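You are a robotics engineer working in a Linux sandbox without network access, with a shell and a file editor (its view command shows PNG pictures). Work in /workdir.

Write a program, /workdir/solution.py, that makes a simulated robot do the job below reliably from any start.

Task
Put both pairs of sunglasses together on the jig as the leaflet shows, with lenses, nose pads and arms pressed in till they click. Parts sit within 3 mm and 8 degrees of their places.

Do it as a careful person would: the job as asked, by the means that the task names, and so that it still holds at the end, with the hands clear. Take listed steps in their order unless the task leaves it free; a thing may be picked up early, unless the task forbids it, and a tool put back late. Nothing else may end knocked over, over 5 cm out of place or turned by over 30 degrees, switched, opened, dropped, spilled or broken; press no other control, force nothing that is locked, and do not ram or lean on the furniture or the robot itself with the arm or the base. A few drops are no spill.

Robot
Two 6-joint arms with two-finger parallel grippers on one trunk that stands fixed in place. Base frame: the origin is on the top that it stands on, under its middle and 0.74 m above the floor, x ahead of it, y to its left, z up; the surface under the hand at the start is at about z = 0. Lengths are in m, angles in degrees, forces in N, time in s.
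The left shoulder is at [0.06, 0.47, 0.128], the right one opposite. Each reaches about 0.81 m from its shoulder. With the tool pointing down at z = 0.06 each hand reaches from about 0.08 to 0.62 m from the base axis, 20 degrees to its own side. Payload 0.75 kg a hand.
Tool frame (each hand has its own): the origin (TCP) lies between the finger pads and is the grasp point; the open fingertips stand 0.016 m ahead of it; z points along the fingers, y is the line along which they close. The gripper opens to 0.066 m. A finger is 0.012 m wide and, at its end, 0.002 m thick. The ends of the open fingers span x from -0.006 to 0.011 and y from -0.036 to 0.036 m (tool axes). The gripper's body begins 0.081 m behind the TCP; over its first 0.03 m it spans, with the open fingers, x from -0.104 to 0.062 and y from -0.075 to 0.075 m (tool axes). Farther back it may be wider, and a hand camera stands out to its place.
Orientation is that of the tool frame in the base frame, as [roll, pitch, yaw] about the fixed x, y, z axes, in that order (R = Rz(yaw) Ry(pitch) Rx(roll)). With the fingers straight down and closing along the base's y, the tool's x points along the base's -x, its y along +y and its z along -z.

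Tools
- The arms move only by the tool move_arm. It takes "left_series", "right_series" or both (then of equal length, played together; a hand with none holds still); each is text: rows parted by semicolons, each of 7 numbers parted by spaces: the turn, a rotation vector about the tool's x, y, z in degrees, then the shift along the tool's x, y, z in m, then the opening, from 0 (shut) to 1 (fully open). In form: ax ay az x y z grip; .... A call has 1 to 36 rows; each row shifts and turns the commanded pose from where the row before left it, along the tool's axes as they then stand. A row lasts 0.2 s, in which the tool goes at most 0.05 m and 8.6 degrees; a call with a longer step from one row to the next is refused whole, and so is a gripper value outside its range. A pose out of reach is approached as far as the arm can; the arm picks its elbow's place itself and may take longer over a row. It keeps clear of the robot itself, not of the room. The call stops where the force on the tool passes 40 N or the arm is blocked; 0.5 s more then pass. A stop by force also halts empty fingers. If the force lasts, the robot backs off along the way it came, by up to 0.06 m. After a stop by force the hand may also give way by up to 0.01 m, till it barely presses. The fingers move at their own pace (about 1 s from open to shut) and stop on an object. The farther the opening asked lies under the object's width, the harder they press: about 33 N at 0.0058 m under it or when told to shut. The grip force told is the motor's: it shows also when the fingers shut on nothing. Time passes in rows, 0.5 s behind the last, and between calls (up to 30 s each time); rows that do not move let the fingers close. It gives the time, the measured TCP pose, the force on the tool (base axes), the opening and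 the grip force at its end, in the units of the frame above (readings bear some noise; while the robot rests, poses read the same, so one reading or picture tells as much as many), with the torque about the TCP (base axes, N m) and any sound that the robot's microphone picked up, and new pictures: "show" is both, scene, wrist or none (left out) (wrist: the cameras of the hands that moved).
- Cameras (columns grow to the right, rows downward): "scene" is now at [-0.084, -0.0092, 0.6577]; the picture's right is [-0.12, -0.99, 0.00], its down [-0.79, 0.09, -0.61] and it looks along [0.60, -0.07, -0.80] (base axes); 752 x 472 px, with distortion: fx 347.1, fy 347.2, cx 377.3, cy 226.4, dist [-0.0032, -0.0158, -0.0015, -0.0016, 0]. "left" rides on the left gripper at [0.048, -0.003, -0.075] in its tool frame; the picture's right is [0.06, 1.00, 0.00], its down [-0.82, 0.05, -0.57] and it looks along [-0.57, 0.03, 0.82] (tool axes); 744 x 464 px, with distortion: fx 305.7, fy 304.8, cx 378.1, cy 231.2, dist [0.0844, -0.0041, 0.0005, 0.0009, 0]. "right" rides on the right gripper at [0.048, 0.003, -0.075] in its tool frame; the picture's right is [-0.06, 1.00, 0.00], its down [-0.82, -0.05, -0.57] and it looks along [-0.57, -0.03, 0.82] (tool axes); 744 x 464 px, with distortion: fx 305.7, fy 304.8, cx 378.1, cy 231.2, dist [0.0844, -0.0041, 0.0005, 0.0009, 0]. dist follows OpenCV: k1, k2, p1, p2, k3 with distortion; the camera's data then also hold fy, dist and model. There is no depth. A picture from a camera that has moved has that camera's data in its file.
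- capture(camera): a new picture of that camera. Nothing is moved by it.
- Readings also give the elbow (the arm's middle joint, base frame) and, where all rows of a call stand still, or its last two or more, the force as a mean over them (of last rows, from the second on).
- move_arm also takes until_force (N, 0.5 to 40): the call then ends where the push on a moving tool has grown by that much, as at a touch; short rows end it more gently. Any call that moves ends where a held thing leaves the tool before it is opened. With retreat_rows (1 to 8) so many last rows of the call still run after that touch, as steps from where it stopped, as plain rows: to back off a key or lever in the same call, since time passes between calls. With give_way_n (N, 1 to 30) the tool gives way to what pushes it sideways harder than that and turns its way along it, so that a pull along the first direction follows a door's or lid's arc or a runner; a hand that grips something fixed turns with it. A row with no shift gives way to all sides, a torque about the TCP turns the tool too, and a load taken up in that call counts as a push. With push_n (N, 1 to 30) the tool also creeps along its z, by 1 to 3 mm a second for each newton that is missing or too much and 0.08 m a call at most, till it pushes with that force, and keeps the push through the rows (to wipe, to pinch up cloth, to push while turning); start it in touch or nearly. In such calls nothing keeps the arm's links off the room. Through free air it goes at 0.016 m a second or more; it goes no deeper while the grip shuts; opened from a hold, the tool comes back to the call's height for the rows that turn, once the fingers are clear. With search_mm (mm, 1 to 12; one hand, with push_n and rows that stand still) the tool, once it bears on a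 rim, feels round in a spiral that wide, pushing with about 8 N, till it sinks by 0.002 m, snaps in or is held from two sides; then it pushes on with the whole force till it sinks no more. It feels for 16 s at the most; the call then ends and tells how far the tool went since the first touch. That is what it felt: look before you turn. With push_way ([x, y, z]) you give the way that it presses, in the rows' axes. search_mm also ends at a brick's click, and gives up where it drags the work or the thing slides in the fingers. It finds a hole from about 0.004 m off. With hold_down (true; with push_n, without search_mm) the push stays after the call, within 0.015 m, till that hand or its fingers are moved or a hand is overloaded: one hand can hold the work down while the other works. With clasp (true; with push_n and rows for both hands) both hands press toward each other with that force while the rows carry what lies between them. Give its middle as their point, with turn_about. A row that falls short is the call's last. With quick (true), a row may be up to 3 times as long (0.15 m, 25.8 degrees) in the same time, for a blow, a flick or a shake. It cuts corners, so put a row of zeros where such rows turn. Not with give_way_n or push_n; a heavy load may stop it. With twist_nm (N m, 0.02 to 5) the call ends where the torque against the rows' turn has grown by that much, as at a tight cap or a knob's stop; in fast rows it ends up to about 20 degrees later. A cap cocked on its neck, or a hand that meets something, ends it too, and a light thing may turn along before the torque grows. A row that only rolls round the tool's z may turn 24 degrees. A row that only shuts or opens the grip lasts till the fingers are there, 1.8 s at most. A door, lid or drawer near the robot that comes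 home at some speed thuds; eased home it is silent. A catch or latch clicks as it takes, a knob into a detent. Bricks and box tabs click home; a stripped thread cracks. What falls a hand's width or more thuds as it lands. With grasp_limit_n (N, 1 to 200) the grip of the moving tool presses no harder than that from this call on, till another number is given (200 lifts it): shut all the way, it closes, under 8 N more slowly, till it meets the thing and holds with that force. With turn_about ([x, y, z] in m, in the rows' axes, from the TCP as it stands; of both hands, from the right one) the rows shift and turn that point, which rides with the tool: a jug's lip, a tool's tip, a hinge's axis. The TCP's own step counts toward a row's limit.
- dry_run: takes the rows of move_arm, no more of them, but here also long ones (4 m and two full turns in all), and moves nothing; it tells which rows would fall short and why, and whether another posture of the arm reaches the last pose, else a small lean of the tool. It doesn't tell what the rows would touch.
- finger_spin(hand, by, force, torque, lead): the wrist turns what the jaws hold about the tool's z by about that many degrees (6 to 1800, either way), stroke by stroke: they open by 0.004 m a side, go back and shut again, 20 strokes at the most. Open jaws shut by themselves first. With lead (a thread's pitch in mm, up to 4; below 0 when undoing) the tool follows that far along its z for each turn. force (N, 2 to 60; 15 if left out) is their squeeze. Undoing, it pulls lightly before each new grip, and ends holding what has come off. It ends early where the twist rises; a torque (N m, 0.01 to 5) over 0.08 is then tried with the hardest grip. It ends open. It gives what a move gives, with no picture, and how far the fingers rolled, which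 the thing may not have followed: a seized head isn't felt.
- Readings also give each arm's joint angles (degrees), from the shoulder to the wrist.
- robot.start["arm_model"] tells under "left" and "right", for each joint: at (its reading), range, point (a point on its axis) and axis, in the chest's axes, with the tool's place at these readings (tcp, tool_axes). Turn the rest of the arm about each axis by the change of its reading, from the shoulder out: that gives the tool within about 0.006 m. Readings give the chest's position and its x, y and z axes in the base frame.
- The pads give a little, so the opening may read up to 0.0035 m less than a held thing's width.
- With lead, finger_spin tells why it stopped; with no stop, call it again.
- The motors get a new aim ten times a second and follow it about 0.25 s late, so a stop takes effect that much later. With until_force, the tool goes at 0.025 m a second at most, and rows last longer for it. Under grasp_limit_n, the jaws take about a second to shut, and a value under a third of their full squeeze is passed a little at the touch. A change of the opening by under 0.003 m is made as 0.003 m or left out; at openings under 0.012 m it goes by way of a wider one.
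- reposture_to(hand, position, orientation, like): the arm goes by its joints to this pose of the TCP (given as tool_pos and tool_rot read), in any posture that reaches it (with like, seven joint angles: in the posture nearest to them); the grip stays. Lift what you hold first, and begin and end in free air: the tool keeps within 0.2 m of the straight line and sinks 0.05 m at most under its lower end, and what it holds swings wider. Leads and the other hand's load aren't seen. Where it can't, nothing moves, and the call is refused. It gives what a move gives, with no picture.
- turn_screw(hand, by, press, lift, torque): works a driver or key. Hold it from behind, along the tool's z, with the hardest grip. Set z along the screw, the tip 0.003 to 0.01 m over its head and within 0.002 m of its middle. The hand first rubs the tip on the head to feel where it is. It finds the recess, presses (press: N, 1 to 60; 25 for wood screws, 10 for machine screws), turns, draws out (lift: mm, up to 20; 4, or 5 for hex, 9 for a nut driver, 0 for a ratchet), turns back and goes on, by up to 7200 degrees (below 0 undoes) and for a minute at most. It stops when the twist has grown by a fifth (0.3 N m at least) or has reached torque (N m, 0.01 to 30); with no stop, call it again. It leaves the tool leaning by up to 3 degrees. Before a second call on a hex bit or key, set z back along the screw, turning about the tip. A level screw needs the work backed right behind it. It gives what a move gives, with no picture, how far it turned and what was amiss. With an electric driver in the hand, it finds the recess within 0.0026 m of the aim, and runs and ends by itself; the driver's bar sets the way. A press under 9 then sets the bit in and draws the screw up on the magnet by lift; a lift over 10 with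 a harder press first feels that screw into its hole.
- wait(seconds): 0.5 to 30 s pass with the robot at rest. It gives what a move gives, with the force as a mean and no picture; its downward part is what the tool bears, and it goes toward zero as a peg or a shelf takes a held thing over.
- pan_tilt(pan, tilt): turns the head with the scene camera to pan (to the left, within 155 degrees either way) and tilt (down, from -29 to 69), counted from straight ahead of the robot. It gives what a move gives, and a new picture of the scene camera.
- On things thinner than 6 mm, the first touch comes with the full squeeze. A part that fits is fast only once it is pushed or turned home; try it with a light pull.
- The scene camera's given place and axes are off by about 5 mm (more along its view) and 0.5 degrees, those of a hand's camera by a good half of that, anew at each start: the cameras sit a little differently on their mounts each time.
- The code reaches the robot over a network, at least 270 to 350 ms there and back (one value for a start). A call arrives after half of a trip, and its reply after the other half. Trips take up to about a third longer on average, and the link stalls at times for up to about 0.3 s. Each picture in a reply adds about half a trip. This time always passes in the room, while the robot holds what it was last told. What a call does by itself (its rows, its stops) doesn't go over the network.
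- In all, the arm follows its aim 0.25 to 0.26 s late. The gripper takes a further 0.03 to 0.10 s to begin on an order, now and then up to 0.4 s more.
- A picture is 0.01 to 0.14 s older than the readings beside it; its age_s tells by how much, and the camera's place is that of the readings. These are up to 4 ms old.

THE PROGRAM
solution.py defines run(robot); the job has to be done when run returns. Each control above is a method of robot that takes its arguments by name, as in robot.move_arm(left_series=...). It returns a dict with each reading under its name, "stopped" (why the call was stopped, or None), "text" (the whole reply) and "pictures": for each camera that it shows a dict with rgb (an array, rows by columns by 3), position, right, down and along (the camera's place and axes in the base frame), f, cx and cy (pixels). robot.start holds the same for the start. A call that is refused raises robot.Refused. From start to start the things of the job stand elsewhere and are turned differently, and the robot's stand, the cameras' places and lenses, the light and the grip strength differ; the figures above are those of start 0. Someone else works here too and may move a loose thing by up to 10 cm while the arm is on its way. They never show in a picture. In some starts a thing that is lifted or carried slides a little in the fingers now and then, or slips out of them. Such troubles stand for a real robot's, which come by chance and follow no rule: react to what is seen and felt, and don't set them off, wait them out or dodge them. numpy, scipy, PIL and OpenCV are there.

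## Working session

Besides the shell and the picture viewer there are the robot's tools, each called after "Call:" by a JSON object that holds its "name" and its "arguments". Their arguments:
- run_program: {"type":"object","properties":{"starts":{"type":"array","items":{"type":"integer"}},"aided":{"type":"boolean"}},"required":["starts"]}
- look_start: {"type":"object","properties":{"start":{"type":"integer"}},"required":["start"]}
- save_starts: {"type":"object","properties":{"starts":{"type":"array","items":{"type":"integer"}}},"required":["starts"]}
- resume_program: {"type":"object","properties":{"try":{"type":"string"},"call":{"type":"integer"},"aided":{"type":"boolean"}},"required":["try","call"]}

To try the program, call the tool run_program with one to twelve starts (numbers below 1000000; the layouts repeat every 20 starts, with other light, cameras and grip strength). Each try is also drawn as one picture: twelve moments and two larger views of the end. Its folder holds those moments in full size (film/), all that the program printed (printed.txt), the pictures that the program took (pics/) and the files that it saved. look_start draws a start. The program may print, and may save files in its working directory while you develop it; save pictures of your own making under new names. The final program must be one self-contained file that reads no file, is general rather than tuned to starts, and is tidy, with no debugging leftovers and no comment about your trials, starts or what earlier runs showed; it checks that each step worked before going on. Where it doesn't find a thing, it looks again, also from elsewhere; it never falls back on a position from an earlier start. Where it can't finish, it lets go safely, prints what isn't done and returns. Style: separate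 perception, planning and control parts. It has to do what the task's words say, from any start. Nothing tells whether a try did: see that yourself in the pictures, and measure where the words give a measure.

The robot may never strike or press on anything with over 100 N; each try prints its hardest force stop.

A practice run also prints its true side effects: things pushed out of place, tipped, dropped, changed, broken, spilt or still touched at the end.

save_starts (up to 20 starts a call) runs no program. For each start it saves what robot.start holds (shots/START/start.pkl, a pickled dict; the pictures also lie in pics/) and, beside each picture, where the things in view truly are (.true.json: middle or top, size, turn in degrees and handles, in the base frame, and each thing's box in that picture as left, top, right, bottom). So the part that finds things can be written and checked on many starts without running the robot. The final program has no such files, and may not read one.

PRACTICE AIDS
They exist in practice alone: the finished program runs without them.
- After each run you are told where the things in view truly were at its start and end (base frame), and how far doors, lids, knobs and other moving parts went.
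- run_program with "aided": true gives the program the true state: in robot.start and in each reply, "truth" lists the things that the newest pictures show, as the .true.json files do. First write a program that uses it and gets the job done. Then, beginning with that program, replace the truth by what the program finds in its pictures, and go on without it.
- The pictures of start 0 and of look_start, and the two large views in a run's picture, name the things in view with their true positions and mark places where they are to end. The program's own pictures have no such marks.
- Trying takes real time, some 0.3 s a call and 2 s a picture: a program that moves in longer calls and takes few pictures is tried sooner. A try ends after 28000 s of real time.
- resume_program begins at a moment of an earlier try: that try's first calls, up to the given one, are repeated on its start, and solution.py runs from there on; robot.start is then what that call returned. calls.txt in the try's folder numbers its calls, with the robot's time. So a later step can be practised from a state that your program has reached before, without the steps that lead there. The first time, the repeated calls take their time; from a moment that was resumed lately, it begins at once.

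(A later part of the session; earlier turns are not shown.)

```bash
cd /workdir && ls && wc -l src/*.py && cat mk.sh && cat src/f_job.py
```

```text
ba.py
ba_board.py
ba_jig.py
board.pkl
board2.pkl
body.py
bun.py
clear.py
fing.pkl
fing.py
fing2.py
geo.py
hyst.npy
jig.pkl
kin.py
lay.pkl
lib0.py
lib1.py
mk.sh
mock.py
mont.py
off.py
par.pkl
par2.pkl
pics
plot.py
rep.py
runs
sec.sh
shots
solution.py
src
src_v1
src_v2
src_v3
src_v4
start0
t.py
t2.py
t3.py
tab.py
   88 src/a_geometry.py
  254 src/b_shapes.py
  205 src/c_perception.py
  230 src/d_control.py
   12 src/dev.py
   40 src/devrun.py
  155 src/e_planning.py
   14 src/exp.py
  472 src/f_job.py
 1470 total
cd /workdir/src && cat a_geometry.py b_shapes.py c_perception.py d_control.py e_planning.py f_job.py devrun.py ${1:-/dev/null} > ../solution.py
# ======================================================================================================
# The job
# ======================================================================================================

GOOD = 0.6            # the share of a shape's edges that must be found for it to count as seen
PUSHES = (4, 8, 12, 16, 20, 24, 28, 32)
ATTEMPTS = 6


def get_ready(hand):
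    """Parks the hand clear of the work, and measures where its camera sits."""
    hand.grip = FULL_OPENING
    hand.move(hand.parking, pace=40)
    tries = []
    for pitch in (0, 25, -25):
        hand.move(hand.parking @ turn(y=-pitch))
        tries.append(camera_mount(hand.picture(), hand.pose, hand.opening))
        if tries[-1][1] > 0.8:
            break
    hand.mount = max(tries, key=lambda found: found[1])[0]
    say('mount', hand.side, six(hand.mount), [t[1] for t in tries])  #dev


def survey(picture, shape, middle, reach):
    """Where a level thing stands on the table, as the scene camera sees it."""
    guesses = scan(picture, shape, middle, reach, np.arange(-60, 61, 4))
    return best_of([refine(picture, shape, guess, [8, 8, 2, 0.3, 0.3, 4], (4, 3, 2, 2)) for guess in guesses])


def lens_hue(picture, board, pair):
    """The hue of the lenses on a board."""
    spots = np.vstack([part.on_board + [x, y, LENS_HEIGHT] for part in pair.parts if part.kind is LENS
                       for x, y in rectangle(0, 0, 11, 11)[:4]])
    colour = np.median(picture.colours(picture.pixels(apply(inv(picture.pose) @ board, spots))[None])[0], axis=0)
    return cv2.cvtColor(np.float32([[colour]]), cv2.COLOR_RGB2HSV)[0, 0, 0]


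def scene_picture(robot):
    return Picture(robot.capture(camera="scene")["pictures"]["scene"])


class Lost(Trouble):
    """The board or the jig is not where it was last seen."""


class Fitter:
    """One hand putting one pair together. Board and jig are kept as this hand's camera last saw them."""

    def __init__(self, hand, pair, pairs, board, jig):
        self.hand, self.pair, self.pairs = hand, pair, pairs
        self.board, self.jig = board, jig
        self.bearings = False               # whether this hand has seen both since the scene camera did
        self.front = shift(*pair.nest)      # the front's pose on the jig
        self.part = None                    # the part in work
        self.gripped = self.held = None     # its pose in the tool frame, as gripped and as last seen
        self.laid = pose()                  # the turn that a round part is laid with
        self.clicks = 0                     # the clicks heard before this part

    # -- looking ---------------------------------------------------------------------------------------

    def picture(self):
        """A picture from the hand, in which a held part is measured anew and then left out."""
        picture = self.hand.picture()
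        if self.part and self.part.state == "held":
            self.measure_held(picture)
            for body in self.part.kind.shape.hulls():
                picture.blind(apply(inv(self.hand.mount) @ self.held, body))
        return picture

    def holds(self):
        return abs(self.hand.opening + 1 - self.part.kind.width) < 2.5

    def measure_held(self, picture):
        kind, tool = self.part.kind, self.hand.pose
        if not self.holds():
            raise Trouble(f"the {kind.name} is not between the fingers")
        fit, slid = in_fingers(picture, kind.shape, tool, self.gripped, kind.play)
        if kind in (FRONT, LENS) and fit.share > GOOD and np.linalg.norm(self.held_off()) < 14:
            return                          # this near, the edges of its seat would mislead a finer measure
        if slid.share > GOOD and slid.share > fit.share + 0.08 and slid.count > fit.count + 4:
            say('   SLID', fit.share, fit.count, slid.share, slid.count, six(inv(self.gripped) @ inv(tool) @ slid.pose))  #dev
            fit, self.gripped = slid, inv(tool) @ slid.pose
        note('held', picture, kind.shape, fit, tool @ self.gripped, self.hand)  #dev
        if fit.share > GOOD:
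            self.held = inv(tool) @ fit.pose

    def find(self, picture, shapes, guess, doubt, name):
        """The pose of the board or the jig, within doubt mm of the guess: with its load, or else bare."""
        for shape in shapes:
            fit = locate(picture, shape, guess, max(doubt, 4))
            if fit.share < GOOD + 0.1 and doubt < 30:
                fit = best_of([fit, locate(picture, shape, guess, min(3 * doubt, 30))])
            note(name, picture, shape, fit, guess, self.hand)  #dev
            if fit.share > GOOD - 0.1 * (doubt <= 3) and fit.count >= 40:
                return fit.pose
        raise Lost(f"the {name} is not where it was")

    def see_board(self, picture, doubt):
        self.board = self.find(picture, (self.pair.board(), board_shape()), self.board, doubt, "board")

    def see_jig(self, picture, doubt):
        self.jig = self.find(picture, (loaded_jig(self.pairs), jig_shape()), self.jig, doubt, "jig")

    def see_source(self, doubt):
        """Looks at the part that is to be picked up, and gives its pose."""
        picture, part = self.picture(), self.part
        if part.state == "on board":
            self.see_board(picture, doubt)
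            shape = Shape().add(part.kind.shape).behind(board_shape(), -part.on_board)
            spread = [2, 2, 0.2, 0.2, 0.2, 2] if part.kind in (FRONT, LENS) else [0.3, 0.3, 0.1, 0.3, 0.25, 1]
            guess = self.board @ shift(*part.on_board) @ turn(y=RACK_LEAN * (part.kind is ARM))
            fit = refine(picture, shape, guess, spread)
            note('part', picture, shape, fit, guess, self.hand)  #dev
            if fit.share > GOOD:
                return fit.pose
            part.state, part.lies, doubt = "loose", guess, 15
        fit = locate(picture, part.kind.shape, part.lies, max(doubt, 4))
        note('loose', picture, part.kind.shape, fit, part.lies, self.hand)  #dev
        part.lies = fit.pose if fit.share > GOOD else None
        if part.lies is None:
            raise Trouble(f"the {part.kind.name} is not where it was")
        return fit.pose

    def place(self):
        """The pose that the part is to have."""
        return self.jig @ self.front @ shift(*self.part.on_front)

    def see_target(self, doubt):
        """Looks at the jig and at the front on it."""
        picture = self.picture()
        self.see_jig(picture, doubt)
        if self.part.kind is not FRONT:
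            fit = refine(picture, self.pair.glasses(), self.jig @ self.front, [0.4, 0.4, 0.15, 0.1, 0.1, 0.3], (3, 2, 2))
            note('front', picture, self.pair.glasses(), fit, self.jig @ shift(*self.pair.nest), self.hand)  #dev
            if fit.share > GOOD:
                self.front = inv(self.jig) @ fit.pose
        if self.part.kind is ARM and doubt <= 3:
            fit = refine(picture, socket_shape(), self.place(), [0.3, 0.3, 0.15, 0.02, 0.02, 0.05], (3, 2, 2))
            note('socket', picture, socket_shape(), fit, self.place(), self.hand)  #dev
            if fit.share > GOOD:
                self.front = inv(self.jig) @ fit.pose @ shift(*-self.part.on_front)
        return picture

    def see_laid(self):
        """Looks at the part that was let go of, and gives its pose relative to its place."""
        picture, kind = self.see_target(5), self.part.kind
        fit = locate(picture, kind.shape, self.place() @ shift(z=1), 3)
        if fit.share < GOOD + 0.1:
            fit = best_of([fit, locate(picture, kind.shape, self.place() @ shift(z=3), 10)])
        note('placed', picture, kind.shape, fit, self.place(), self.hand)  #dev
        if fit.share < GOOD:
            self.part.state, self.part.lies = "loose", None
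            raise Trouble(f"the {kind.name} is not at its place")
        return inv(self.place()) @ fit.pose

    def get_bearings(self):
        """A first look at the board and at the jig, from well above."""
        self.travel(self.jig @ tips_at(-40, self.pair.nest[1], 130))
        self.see_jig(self.picture(), 30)
        if self.pair.those("on board"):
            self.travel(self.board @ tips_at(-50, 0, 190))
            self.see_board(self.picture(), 30)
        self.bearings = True

    def look_round(self):
        """Finds the board and the jig anew with the scene camera."""
        self.travel(self.hand.parking)
        picture = scene_picture(self.hand.robot)
        jig = survey(picture, loaded_jig(self.pairs), (*self.jig[:2, 3], 0), (140, 140))
        board = survey(picture, self.pair.board(), (*self.board[:2, 3], 0), (140, 140))
        say('   round', jig.share, six(jig.pose), board.share, six(board.pose))  #dev
        self.jig, self.board, self.bearings = jig.pose, board.pose, False

    # -- moving ----------------------------------------------------------------------------------------

    def obstacles(self, but=None):
        return standing_arms(self.pair, self.board, self.pairs, self.jig, but)

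    def boxes(self):
        """Boxes that cover the hand and what it holds."""
        if not (self.part and self.part.state == "held"):
            return hand_boxes(self.hand.grip)
        points = apply(self.held, np.vstack(self.part.kind.shape.hulls()))
        return np.vstack([hand_boxes(self.part.kind.width), np.c_[points.min(0), points.max(0)].ravel()])

    def travel(self, goal):
        hand = self.hand
        for corners in plan_ways(hand.pose, goal, self.boxes(), hand.linkage, self.obstacles()):
            if not hand.falls_short(corners):
                return hand.move(*corners)
        raise Trouble("there is no way to a pose")

    def approach(self, goal, look, ways):
        """Comes in along the fingers to a goal, with a look from each of these distances; a look gives the goal anew."""
        first = standoff(goal, ways[0], self.boxes(), self.obstacles())
        self.travel(backed(goal, first))
        goal = look(15)
        for way in ways if first > ways[0] + 30 else ways[1:]:
            self.hand.move(backed(goal, way))
            goal = look(6)
        return goal

    def over(self, height, x=0.0):
        """The tool's pose that has the held part so high over its place."""
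        return self.place() @ shift(x, 0, height) @ self.laid @ inv(self.held)

    def held_off(self):
        """The held part's offset from its place."""
        return apply(inv(self.place()) @ self.hand.pose, self.held[:3, 3])

    def bring(self, clear):
        """Carries the held part nearly to its place, with looks on the way in."""
        def look(doubt):
            self.see_target(doubt)
            return self.over(clear)

        if self.part.kind is ARM:
            self.travel(self.over(clear + 22, -50))
            look(15)
            self.hand.move(self.over(clear + 10, -15))
            look(6)
        else:
            self.approach(self.over(clear), look, (VIEW - 15, 18))
        self.hand.move(self.over(clear + 4), pace=8)
        self.hand.settle(self.over(clear), self.held[:3, 3], 1.0, (0.5, 3), rounds=5)

    def hover(self, clear, across, x=0.0):
        """Steers the held part till a picture shows it just over its place."""
        for tolerance in across + np.array([0.1, 0.15, 0.25, 0.4, 0.6]):
            self.see_target(3)
            aside, height = self.hand.miss(self.over(clear, x), self.held[:3, 3])
            say('   miss', aside, '%.2f' % height)  #dev
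            if np.linalg.norm(aside) < tolerance and -0.5 < height < 2.2:
                return
            self.hand.settle(self.over(clear, x), self.held[:3, 3], across, (0, 1.8), rounds=10)

    def lower(self, rim, sunk, across):
        """Lets the held part down till it has sunk past the rim of its socket, or the top of its peg."""
        hand = self.hand
        for x in (0, 0, 0, 0.8, -0.8, 1.5, -1.5):
            self.hover(rim + 1.2, across, x)
            hand.sink(self.held[:3, 3], self.place()[2, 3] + sunk - 0.7)
            say('   off', self.held_off())  #dev
            if self.held_off()[2] < sunk:
                return
            self.see_target(3)
            say('   off seen', self.held_off())  #dev
            if self.held_off()[2] < sunk:
                return
            if self.part.kind is ARM:
                self.correct_depth(rim - self.held_off()[2])
            hand.settle(self.over(rim + 2), self.held[:3, 3], 1.5, (-0.5, 2.5), rounds=5)
        raise Trouble(f"the {self.part.kind.name} does not find its place")

    def correct_depth(self, rise):
        """Moves the held part's pose along the line of sight, so that it is higher by as much as a touch showed."""
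        sight = self.held[:3, 3] - self.hand.mount[:3, 3]
        along = shift(*sight * np.clip(rise, -4, 4) / (self.hand.pose[2, :3] @ sight))
        self.gripped = self.held = along @ self.held

    def let_go(self, back):
        hand = self.hand
        hand.relax()
        self.part.state = "mounted" if self.clicked() else "laid"
        hand.set_grip(self.part.kind.width + LET_GO)
        hand.move(backed(hand.pose, back), pace=8)

    def clicked(self):
        return self.hand.clicks > self.clicks

    def press(self, point, forces=PUSHES):
        """Pushes down harder and harder till it clicks."""
        for force in forces:
            if not self.clicked():
                self.hand.bear(point, -force * UP)
                say('   push', force, apply(inv(self.place()) @ self.hand.pose, point), self.hand.force)  #dev

    def touch(self, spot):
        """Shuts the fingers and sets their lowest corner down on a spot. Gives that corner."""
        hand = self.hand
        hand.set_grip(0)
        drop = hand.pose[2, :3] @ (TIP_NEAR - TIP_FAR)
        corner = TIPS + (TIP_FAR - TIP_NEAR) * [1, 0, 1] * np.clip(drop / 2, -0.5, 0.5)
        goal = pose(hand.pose[:3, :3], spot + UP) @ shift(*-corner)
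        hand.move(shift(z=4) @ goal, pace=10)
        hand.settle(goal, corner, 1.2, (0.3, 4), rounds=8)
        hand.sink(corner, spot[2] - 1.5)
        return corner

    def press_with_fingertips(self, spot):
        self.press(self.touch(spot))
        if self.clicked():
            self.part.state = "mounted"
        self.hand.relax()
        self.hand.move(backed(self.hand.pose, 30), pace=10)

    def drag(self, spot, way):
        """Slides a flat part along this way, with the fingertips resting on it."""
        hand = self.hand
        corner = self.touch(spot)
        goal = apply(hand.pose, corner) + way
        for _ in range(6):
            miss = (goal - apply(hand.pose, corner)) * [1, 1, 0]
            if np.linalg.norm(miss) < 0.5:
                break
            need = np.linalg.solve(hand.jacobian(corner)[:3, :3], miss)
            hand.lead(need + np.sign(need) * STICTION * [1, 0, 1] + [0, STICTION[1] + 0.2, 0])
        hand.relax()
        hand.move(backed(hand.pose, 30), pace=10)

    # -- the steps -------------------------------------------------------------------------------------

    def pick(self):
        hand, part, kind = self.hand, self.part, self.part.kind
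        if part.state == "loose" and part.lies is None:
            raise Trouble(f"the {kind.name} is lost")
        where = part.lies if part.state == "loose" else self.board @ shift(*part.on_board)
        plans = plan_grasps(part, where, self.place(), hand.linkage, self.obstacles(part))
        for grasp, taken, self.laid in plans[:20] + plans[:1]:
            if hand.reaches(where @ taken @ grasp, VIEW) and hand.reaches(self.place() @ self.laid @ grasp, VIEW):
                break
        grasp = taken @ grasp
        hand.grip = kind.opening
        where = self.approach(where @ grasp, lambda doubt: self.see_source(doubt) @ grasp, (VIEW, 24)) @ inv(grasp)
        hand.move(backed(where @ grasp, 15), pace=8)
        hand.settle(backed(where @ grasp, 15), TIPS, 1.5, (-3, 4), rounds=3)
        hand.move(backed(where @ grasp, 3), pace=5)
        hand.settle(where @ grasp, TIPS, 1.2, (-0.3, 1.8), rounds=4)
        where = self.see_source(3)
        hand.settle(where @ grasp, TIPS, 0.6, (-0.5, 0.7))
        hand.relax(hold=3)
        self.gripped = self.held = pinched(inv(hand.pose) @ where @ taken, kind)
        p0 = hand.pose  #dev
        hand.set_grip(0)
        say('   grip', hand.opening, six(inv(where @ grasp) @ p0), six(inv(p0) @ hand.pose))  #dev
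        if not self.holds():
            raise Trouble(f"the fingers missed the {kind.name}")
        part.state = "held"
        lifted = shift(z=42 if kind is ARM else 14) @ hand.pose
        hand.move(lifted, pace=5)
        self.picture()
        self.gripped = self.held
        hand.move(backed(lifted, 10 if kind is ARM else 45), pace=15)

    def lay(self):
        """Takes the held part to its place, presses it in if it can be pressed so, and lets go."""
        hand, kind = self.hand, self.part.kind
        self.clicks = hand.clicks
        if kind is FRONT:
            self.bring(2.5)
            self.hover(2.5, 0.4)
            hand.sink(self.held[:3, 3], self.place()[2, 3])
            self.let_go(40)
        elif kind is LENS:
            tips = [tip + [0, side * LENS_RADIUS, 0] for tip in (TIP_FAR, TIP_NEAR) for side in (-1, 1)]
            clear = RIM_HEIGHT - LEDGE + 0.5 - np.clip(apply(inv(self.held), tips)[:, 2].min(), -4, 0)
            self.bring(clear)
            self.hover(clear, 0.45)
            self.let_go(25)
        elif kind is PAD:
            self.bring(6)
            self.lower(4.8, 2.8, 0.4)
            self.press(self.held[:3, 3], PUSHES[:6])
            self.let_go(25)
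        else:
            self.bring(TENON + 1.2)
            for lean in (0, 3, -3):
                self.laid = turn(y=lean)
                self.lower(TENON, 4, 0.35)
                self.press(self.held[:3, 3])
                if self.clicked() or lean < 0:
                    break
                hand.relax()
                hand.move(shift(z=TENON + 3) @ hand.pose, pace=2)
            self.let_go(50)

    def finish(self):
        """Checks the part that was laid, and presses it home."""
        part, off = self.part, self.see_laid()
        aside, height = np.linalg.norm(off[:2, 3]), off[2, 3]
        if part.kind is FRONT and aside < 1.6 and apply(off, rectangle3(RIM_RADIUS, RIM_Y + RIM_RADIUS))[:, 2].max() < 1.4:
            self.front, part.state = shift(*self.pair.nest) @ shift(*off[:2, 3]) @ turn(z=heading(off)), "mounted"
        elif part.kind is LENS and aside < 1.9 and tilt(off) < 3:
            self.press_with_fingertips(apply(self.place(), (LENS_HEIGHT + 1.5) * UP))
        elif part.kind is LENS and aside < 15 and tilt(off) < 10:
            self.drag(apply(self.place() @ off, LENS_HEIGHT * UP), -self.place()[:3, :2] @ off[:2, 3])
        elif part.kind is PAD and aside < 1.5 and height < 4 and tilt(off) < 8:
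            self.press_with_fingertips(apply(self.place(), (PAD_HEIGHT + height) * UP))
        else:
            part.state, part.lies = "loose", self.place() @ off

    def recover(self):
        """Gets the hand into free air after a mishap, with the part if it still has it."""
        hand, part = self.hand, self.part
        hand.relax()
        if part.state == "held" and not self.holds():
            part.state, part.lies = "loose", None
        if part.state != "held":
            hand.set_grip(min(max(hand.opening + LET_GO, part.kind.opening), FULL_OPENING))
        try:
            hand.move(shift(z=40) @ hand.pose if part.state == "held" else backed(hand.pose, 50), pace=10)
        except Trouble:
            pass                            # it got as far as it could
        hand.renew_aim()

    def fit(self, part):
        """Takes a part, step by step, from wherever it is to its place."""
        self.part = part
        say('==', self.pair.name, part.kind.name, part.on_front, self.hand.reply['time_s'])  #dev
        steps = {"on board": self.pick, "loose": self.pick, "held": self.lay, "laid": self.finish}
        last, troubles = None, 0
        for _ in range(3 * ATTEMPTS):
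            troubles += isinstance(last, Trouble)  #dev
            if troubles > 3: break  #dev
            try:
                if isinstance(last, Trouble):
                    self.recover()
                if isinstance(last, Lost):
                    self.look_round()
                if part.state == "mounted":
                    return
                if not self.bearings:
                    self.get_bearings()
                last = steps[part.state]()
                say('   ->', part.state, self.hand.reply['time_s'])  #dev
            except Trouble as trouble:
                say(f"{self.pair.name} {part.kind.name}: {trouble}")  #dev
                last = trouble
                if part.state == "loose" and part.lies is None:  #dev
                    self.recover(); note('gone', self.picture(), part.kind.shape, Fit(pose()), pose(), self.hand); self.hand.grip = 66; self.travel(self.hand.parking); p = scene_picture(self.hand.robot); note('scene', p, part.kind.shape, Fit(pose()), pose(), self.hand)  #dev
                    if part.kind is FRONT: raise  #dev
                    return  #dev
        raise Trouble(f"the {part.kind.name} could not be fitted")

    def build(self):
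        for part in self.pair.parts:
            self.fit(part)
        self.travel(self.hand.parking)


def pinched(held, kind):
    """A part's pose in the tool frame once the fingers have centred it and turned it square to their pads."""
    if kind in (PAD, ARM):
        held = shift(*TIPS) @ turn(*np.degrees(np.cross(held[:3, 1], [0, np.sign(held[1, 1]), 0]))) @ shift(*-TIPS) @ held
    middle = apply(held, [0, np.sign(apply(inv(held), TIPS)[1]) * RIM_Y * (kind is FRONT), 0])
    return shift(y=-middle[1]) @ held


def rectangle3(half_x, half_y):
    return [(half_x, 0, 0), (-half_x, 0, 0), (0, half_y, 0), (0, -half_y, 0)]


def run(robot):
    hands = [Hand(robot, "left"), Hand(robot, "right")]
    pairs = [Pair("tortoiseshell", 130, 1), Pair("coral", 220, -1)]
    for hand in hands:
        get_ready(hand)
    picture = scene_picture(robot)
    jig = survey(picture, jig_shape(), (300, 0, 0), (220, 250))
    boards = [survey(picture, pairs[0].board(), (300, y, 0), (230, 280)) for y in (330, -330)]
    say(' ', *[(round(float(f.share), 2), *six(f.pose)[[0, 1, 5]].round().tolist()) for f in (jig, *boards)], *[lens_hue(picture, b.pose, pairs[0]) for b in boards])  #dev
    for pair, hand, board in zip(pairs, hands, boards):
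        fitter = Fitter(hand, pair, pairs, board.pose, jig.pose)
        try:
            fitter.build()
        except Trouble as trouble:
            print("Not done:", trouble)
            fitter.recover()
            fitter.travel(hand.parking)
    print(' '.join(p.state[0] for pair in pairs for p in pair.parts))  #dev
```

```bash
cd /workdir && cat src/a_geometry.py src/b_shapes.py
```

```text
"""Puts two pairs of sunglasses together on the jig, in the leaflet's order.

Lengths are in mm and angles in degrees, except in the calls to the robot. A pose is a 4 x 4 matrix.
The parts of this file: geometry, shapes, perception, control, planning, the job.
"""
import re

import cv2
import numpy as np
from scipy.spatial import ConvexHull
from scipy.spatial.transform import Rotation

# ======================================================================================================
# Geometry
# ======================================================================================================

UP = np.array([0.0, 0.0, 1.0])


def pose(axes=np.eye(3), place=(0, 0, 0)):
    matrix = np.eye(4)
    matrix[:3, :3], matrix[:3, 3] = axes, place
    return matrix


def shift(x=0.0, y=0.0, z=0.0):
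    return pose(place=(x, y, z))


def turn(x=0.0, y=0.0, z=0.0):
    """The turn by a rotation vector."""
    return pose(Rotation.from_rotvec([x, y, z], degrees=True).as_matrix())


def step(six):
    """The pose that six numbers stand for: a shift, then a rotation vector."""
    return shift(*six[:3]) @ turn(*six[3:])


def six(matrix):
    return np.r_[matrix[:3, 3], Rotation.from_matrix(matrix[:3, :3]).as_rotvec(degrees=True)]


def inv(matrix):
    return pose(matrix[:3, :3].T, -matrix[:3, :3].T @ matrix[:3, 3])


def apply(matrix, points):
    return np.asarray(points, float) @ matrix[:3, :3].T + matrix[:3, 3]


def unit(vectors):
    return vectors / np.maximum(np.linalg.norm(vectors, axis=-1, keepdims=True), 1e-12)


def gap(start, end):
    """The shift and the turn, in the outer frame's axes, that lead from one pose to another."""
    return six(pose(end[:3, :3] @ start[:3, :3].T, end[:3, 3] - start[:3, 3]))


def moved(start, by):
    """A pose shifted, and turned about its own origin, in the outer frame's axes."""
    return pose(turn(*by[3:])[:3, :3] @ start[:3, :3], start[:3, 3] + by[:3])


def heading(matrix):
    return np.degrees(np.arctan2(matrix[1, 0], matrix[0, 0]))


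def tilt(matrix):
    return np.degrees(np.arccos(np.clip(matrix[2, 2], -1, 1)))


def fingers_down(yaw=0.0, pitch=0.0):
    """The tool pointing down, its camera facing along yaw; pitch leans the fingertips that way."""
    return turn(z=yaw) @ turn(y=180 - pitch)


def backed(tool, way):
    """The tool drawn back along its fingers."""
    return tool @ shift(z=-way)


def facing(tool):
    """The yaw of a tool that points down."""
    return np.degrees(np.arctan2(-tool[0, 1], tool[1, 1]))


# ======================================================================================================
# Shapes: what the things look like. In each frame x points away from the robot, y left and z up.
# ======================================================================================================

HOLLOW = -1.0


class Shape:
    """Points on a thing's edges, and the upright prisms that can hide them."""

    def __init__(self):
        self.points, self.along, self.side_a, self.side_b, self.rounding = (np.zeros((0, 3)) for _ in range(5))
        self.prisms = []

    def edge(self, *values):
        """Adds points, the edge's direction, the normals of its two faces and its radius (below 0: a hollow edge)."""
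        for name, value in zip(("points", "along", "side_a", "side_b", "rounding"), values):
            setattr(self, name, np.vstack([getattr(self, name), np.broadcast_to(value, values[0].shape)]))

    def line(self, start, end, side_a, side_b, spacing=2.0, rounding=0.0):
        start, end = np.array(start, float), np.array(end, float)
        count = max(3, int(np.linalg.norm(end - start) / spacing))
        share = (np.arange(count)[:, None] + 1.0) / (count + 1)
        self.edge(start + share * (end - start), unit(end - start), side_a, side_b, rounding)

    def circle(self, x, y, z, radius, facing=1, outer=1, rounding=0.0, count=56):
        angle = (np.arange(count) + 0.5) * 2 * np.pi / count
        out = np.c_[np.cos(angle), np.sin(angle), 0 * angle]
        self.edge([x, y, z] + radius * out, np.cross(UP, out), outer * out, facing * UP, rounding)

    def outline(self, corners, z, facing=1, outer=1, spacing=2.0, rounding=0.0):
        """Level edges between corners that run counterclockwise."""
        for start, end in zip(corners[:-1], corners[1:]):
            out = np.cross(unit(np.r_[np.subtract(end, start), 0]), UP)
            self.line((*start, z), (*end, z), outer * out, facing * UP, spacing, rounding)

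    def box(self, x, y, half_x, half_y, low, high, spacing=2.0, rounding=0.0, stands=True):
        corners = rectangle(x, y, half_x, half_y)
        self.outline(corners, high, spacing=spacing, rounding=rounding)
        self.outline(corners, low, 1 if stands else -1, spacing=spacing, rounding=HOLLOW if stands else rounding)
        for cx, cy in corners[:4]:
            self.line((cx, cy, low), (cx, cy, high), [np.sign(cx - x), 0, 0], [0, np.sign(cy - y), 0], spacing, rounding)
        self.block(x, y, half_x, half_y, low, high)

    def block(self, x, y, half_x, half_y, low, high):
        self.prisms.append(("block", np.array([x, y, low]), high - low, half_x, half_y))

    def ring(self, x, y, inner, outer, low, high):
        self.prisms.append(("ring", np.array([x, y, low]), high - low, inner, outer))

    def add(self, other, place=(0, 0, 0)):
        self.edge(other.points + place, other.along, other.side_a, other.side_b, other.rounding)
        return self.behind(other, place)

    def behind(self, other, place):
        """Lets another shape hide this one."""
        self.prisms += [(kind, foot + place, *size) for kind, foot, *size in other.prisms]
        return self

    def contour(self, eye):
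        """Where the edges seem to lie from this place, which on a rounded one depends on the line of sight."""
        sight, both = unit(eye - self.points), self.side_a + self.side_b
        grazing = unit(np.cross(self.along, sight))
        grazing *= np.sign((grazing * both).sum(1))[:, None]
        in_full_view = np.minimum((sight * self.side_a).sum(1), (sight * self.side_b).sum(1)) > 0
        return self.points + np.maximum(self.rounding, 0) * (np.where(in_full_view[:, None], unit(both), grazing) - both)

    def seen_from(self, eye):
        """Which edge points show clearly from this place."""
        sight = unit(eye - self.points)
        a, b = (sight * self.side_a).sum(1), (sight * self.side_b).sum(1)
        less, more = np.minimum(a, b), np.maximum(a, b)
        seen = np.where(self.rounding[:, 0] < 0, less > 0.15, (more > 0.01) & ((less <= 0.01) | (less > 0.3)))
        rise = np.where(np.abs(sight[:, 2]) < 1e-3, 1e-3, sight[:, 2])
        for kind, foot, height, u, v in self.prisms:
            levels = foot[2] + np.linspace(0.1, height - 0.1, int(np.clip(height / 1.5, 3, 12)))
            reach = (levels[:, None] - self.points[:, 2]) / rise
            x = self.points[:, 0] + reach * sight[:, 0] - foot[0]
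            y = self.points[:, 1] + reach * sight[:, 1] - foot[1]
            if kind == "ring":
                inside = (x * x + y * y < (v - 0.2) ** 2) & (np.hypot(x, y) > u + 0.2)
            else:
                inside = (np.abs(x) < u - 0.2) & (np.abs(y) < v - 0.2)
            seen &= ~(inside & (reach > 0.3)).any(0)
        return seen

    def hulls(self):
        """Corner points of convex bodies that together cover the thing."""
        angle = np.arange(16) * np.pi / 8
        bodies = []
        for kind, foot, height, u, v in self.prisms:
            base = v * np.c_[np.cos(angle), np.sin(angle)] if kind == "ring" else rectangle(0, 0, u, v)
            bodies.append(foot + [(x, y, z) for x, y in base for z in (0, height)])
        return bodies


def rectangle(x, y, half_x, half_y):
    return [(x + i * half_x, y + j * half_y) for i, j in ((-1, -1), (1, -1), (1, 1), (-1, 1), (-1, -1))]


RIM_Y, RIM_RADIUS, RIM_HEIGHT, LEDGE = 33.5, 27.52, 5.4, 2.5
SOCKET_X, SOCKET_Y, SOCKET_TOP = 13.05, 65.55, 10.55
PEG_X, BRIDGE_TOP = 11.0, 4.9
LENS_RADIUS, LENS_HEIGHT = 22.87, 3.0
PAD_HALF_WIDTH, PAD_HEIGHT = 8.55, 9.7
ARM_HALF_WIDTH, TENON = 2.5, 7.0
NEST_Y, NEST_Z = 85.0, 30.0


def socket_shape():
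    """The origin is where the tip of an arm's tenon is to be."""
    shape = Shape()
    shape.box(0, 0, 6.3, 4.82, TENON - SOCKET_TOP, TENON, 1.3, 0.27, stands=False)
    shape.outline(rectangle(0, 0, 3.56, 2.06), TENON + 0.01, outer=-1, spacing=1.1)
    return shape


def front_shape():
    """The origin lies between the rims' middles, at their underside."""
    shape = Shape()
    for side in (-1, 1):
        y = side * RIM_Y
        shape.circle(0, y, RIM_HEIGHT, RIM_RADIUS, rounding=0.25)
        shape.circle(0, y, 0, RIM_RADIUS, facing=-1, rounding=0.6)
        shape.circle(0, y, RIM_HEIGHT, 24.37, outer=-1)
        shape.circle(0, y, LEDGE + 0.1, 20.92, outer=-1)
        shape.ring(0, y, 24.37, RIM_RADIUS, 0, RIM_HEIGHT)
        shape.ring(0, y, 20.92, RIM_RADIUS, 0, LEDGE + 0.1)
        shape.add(socket_shape(), (SOCKET_X, side * SOCKET_Y, SOCKET_TOP - TENON))
        shape.block(SOCKET_X, side * 61, 6.25, 3, 0, RIM_HEIGHT)
    shape.outline([(15.7, -8), (15.7, 8)], BRIDGE_TOP, spacing=1.5, rounding=0.25)
    shape.outline([(6.6, 6), (6.6, -6)], BRIDGE_TOP, spacing=1.5, rounding=0.25)
    shape.block(PEG_X, 0, 4.5, 12, 0, BRIDGE_TOP)
    return shape


def lens_shape():
    """The origin is the middle of the underside."""
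    shape = Shape()
    shape.circle(0, 0, LENS_HEIGHT, LENS_RADIUS, rounding=1.08, count=80)
    shape.circle(0, 0, 0, LENS_RADIUS, facing=-1, rounding=1.08, count=80)
    shape.ring(0, 0, -1, LENS_RADIUS - 0.3, 0, LENS_HEIGHT)
    return shape


def pad_shape():
    """The origin is the middle of the body's underside; the legs point toward the robot."""
    shape, w, top, toward = Shape(), PAD_HALF_WIDTH, PAD_HEIGHT, [-1, 0, 0]
    shape.outline([(-15.9, -w), (4.7, -w), (4.7, w), (-15.9, w)], top, spacing=0.9, rounding=0.4)
    shape.line((-4.7, -2.8, 0), (-4.7, 2.8, 0), toward, -UP, 0.9, 0.4)
    shape.block(0, 0, 4.6, w - 0.1, 0.3, top - 0.4)
    for side in (-1, 1):
        shape.line((-4.7, side * 2.9, top), (-15.9, side * 5.7, top - 0.2), [-0.24, -0.97 * side, 0], UP, 0.9, 0.4)
        shape.line((-15.9, side * 5.7, 1.1), (-15.9, side * w, 1.1), toward, -UP, 0.7, 0.4)
        for y, out in ((5.7, -1), (w, 1)):
            shape.line((-15.9, side * y, 1.1), (-15.9, side * y, top), toward, [0, side * out, 0], 1.6, 0.4)
        shape.block(-10.2, side * 7.1, 5.6, 1.35, 1.5, top - 0.6)
    return shape


def arm_shape():
    """The origin is the tip of the tenon; the hook leans toward the robot."""
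    shape, flat = Shape(), np.array([1, 0, 1])
    near = np.array([(-4.6, 2.65, TENON), (-3.3, 2.35, 95), (-10.8, 2.33, 115), (-27.5, 2.33, 138.4)])
    far = np.array([(4.6, 2.65, TENON), (3.3, 2.35, 95), (-3.2, 2.33, 115), (-18.5, 2.33, 139)])
    for corners, facing in ((near, -1), (far, 1)):
        for low, high in zip(corners[:-1], corners[1:]):
            out = facing * unit(np.cross([0, 1, 0], (high - low) * flat))
            for side in (-1, 1):
                shape.line(low * [1, side, 1], high * [1, side, 1], out, [0, side, 0], 2.2, 0.2)
        shape.line(corners[0] * [1, -0.8, 1], corners[0] * [1, 0.8, 1], [facing, 0, 0], -UP, 0.25, 0.2)
        shape.line(corners[-1] * [1, -1, 1], corners[-1], out, UP, 0.5, 0.2)
    for notch in near[1:3]:
        shape.line(notch * [1, -0.7, 1], notch * [1, 0.7, 1], [-1, 0, 0], [-1, 0, 0], 0.2, HOLLOW)
    for side in (-1, 1):
        shape.line(near[-1] * [1, side, 1], far[-1] * [1, side, 1], UP, [0, side, 0], 1.3, 0.2)
    shape.block(0, 0, 3.3, ARM_HALF_WIDTH, TENON + 0.5, 95)
    shape.block(0, 0, 3.2, 1.7, 0.5, TENON + 0.5)
    return shape


def board_shape():
    """The origin is on the table under the board's middle."""
    shape = Shape()
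    shape.box(0, 0, 85, 85, 0, 9.7, 4.1, 2.1)
    shape.box(65.2, 0, 12, 59.9, 9.7, 43.5, 3.3, 0.3)
    for side in (-1, 1):
        shape.block(-55, side * RIM_Y, 16, 18, 9.7, 20)
    return shape


def jig_shape():
    """The origin is on the table under the jig's middle."""
    shape = Shape()
    shape.box(0, 0, 50, 170, 0, 18.2, 4.3, 2.5)
    for nest in (-NEST_Y, NEST_Y):
        for side in (-1, 1):
            y = nest + side * RIM_Y
            shape.circle(0, y, NEST_Z, 24.5)
            shape.circle(0, y, NEST_Z + 1.8, 19.9)
            shape.circle(0, y, 18.2, 24.5, rounding=HOLLOW)
            shape.ring(0, y, -1, 24.5, 18.2, NEST_Z)
            shape.ring(0, y, -1, 19.9, NEST_Z, NEST_Z + 1.8)
            shape.box(SOCKET_X, nest + side * SOCKET_Y, 5.75, 4.5, 18.2, NEST_Z - 0.1, rounding=0.2)
        shape.ring(-10, nest, -1, 4.5, 18.2, 35)
    return shape


TIP_Z = 15.5          # the fingertips, ahead of the TCP
TIP_X = 4.0           # the middle of their ends
TIPS = np.array([TIP_X, 0, TIP_Z])
PINCH = TIPS - [0, 0, 3]
TIP_FAR, TIP_NEAR = np.array([-1.0, -0.2, 15.1]), np.array([8.95, 0.1, 15.95])
FAR_EDGE, NEAR_EDGE = np.array([-0.366, 0.102, -1.0]), np.array([0.196, 0.454, -1.0])


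def tips_at(x, y, z, yaw=0.0, pitch=0.0):
    """The tool's pose with its fingertips at this place."""
    return shift(x, y, z) @ fingers_down(yaw, pitch) @ shift(*-TIPS)


def finger_outlines(opening):
    """Each finger's outline as its own camera sees it, in the tool frame, from the far root to the near one."""
    bend = TIP_NEAR + 36 * NEAR_EDGE
    line = np.array([TIP_FAR + 62 * FAR_EDGE, TIP_FAR, TIP_NEAR, bend, bend + [0, 90, 0]]) + [0, opening / 2, 0]
    return line, line * [1, -1, 1]


def fingers_shape(opening):
    shape = Shape()
    for root, far, near, bend, _ in finger_outlines(opening):
        for start, end, spacing in ((far, far + 0.6 * (root - far), 2.5), (far, near, 1), (near, bend, 2.5)):
            shape.line(start, end, [0.6, 0, -0.8], [-0.6, 0, 0.8], spacing)
    return shape


def finger_bodies(opening):
    """Convex bodies that together cover the fingers in their camera's picture."""
    return [body for root, far, near, bend, beyond in finger_outlines(opening)
            for body in (np.array([root, far, near, bend]), np.array([root, bend, beyond, root + beyond - bend]))]


def hand_boxes(opening):
    """Boxes that cover the hand, as rows of lowest and highest x, y and z in the tool frame."""
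    boxes = [(-25, 25, -75, 75, -125, -81), (-104, -55, -25, 25, -140, -96), (-60, -25, -20, 20, -140, -110),
             (25, 62, -13, 13, -88, -60), (-30, 30, -30, 30, -220, -110)]
    for up in range(6, 97, 6):
        far, near = TIP_FAR + up * FAR_EDGE, TIP_NEAR + up * NEAR_EDGE
        for side in (-1, 1):
            ys = sorted(side * (opening / 2 + np.array([0, min(near[1] + 2, 21)])))
            boxes.append((max(far[0], -24), min(near[0], 24), *ys, TIP_Z - up, TIP_Z - up + 6))
    return np.array(boxes, float)
```

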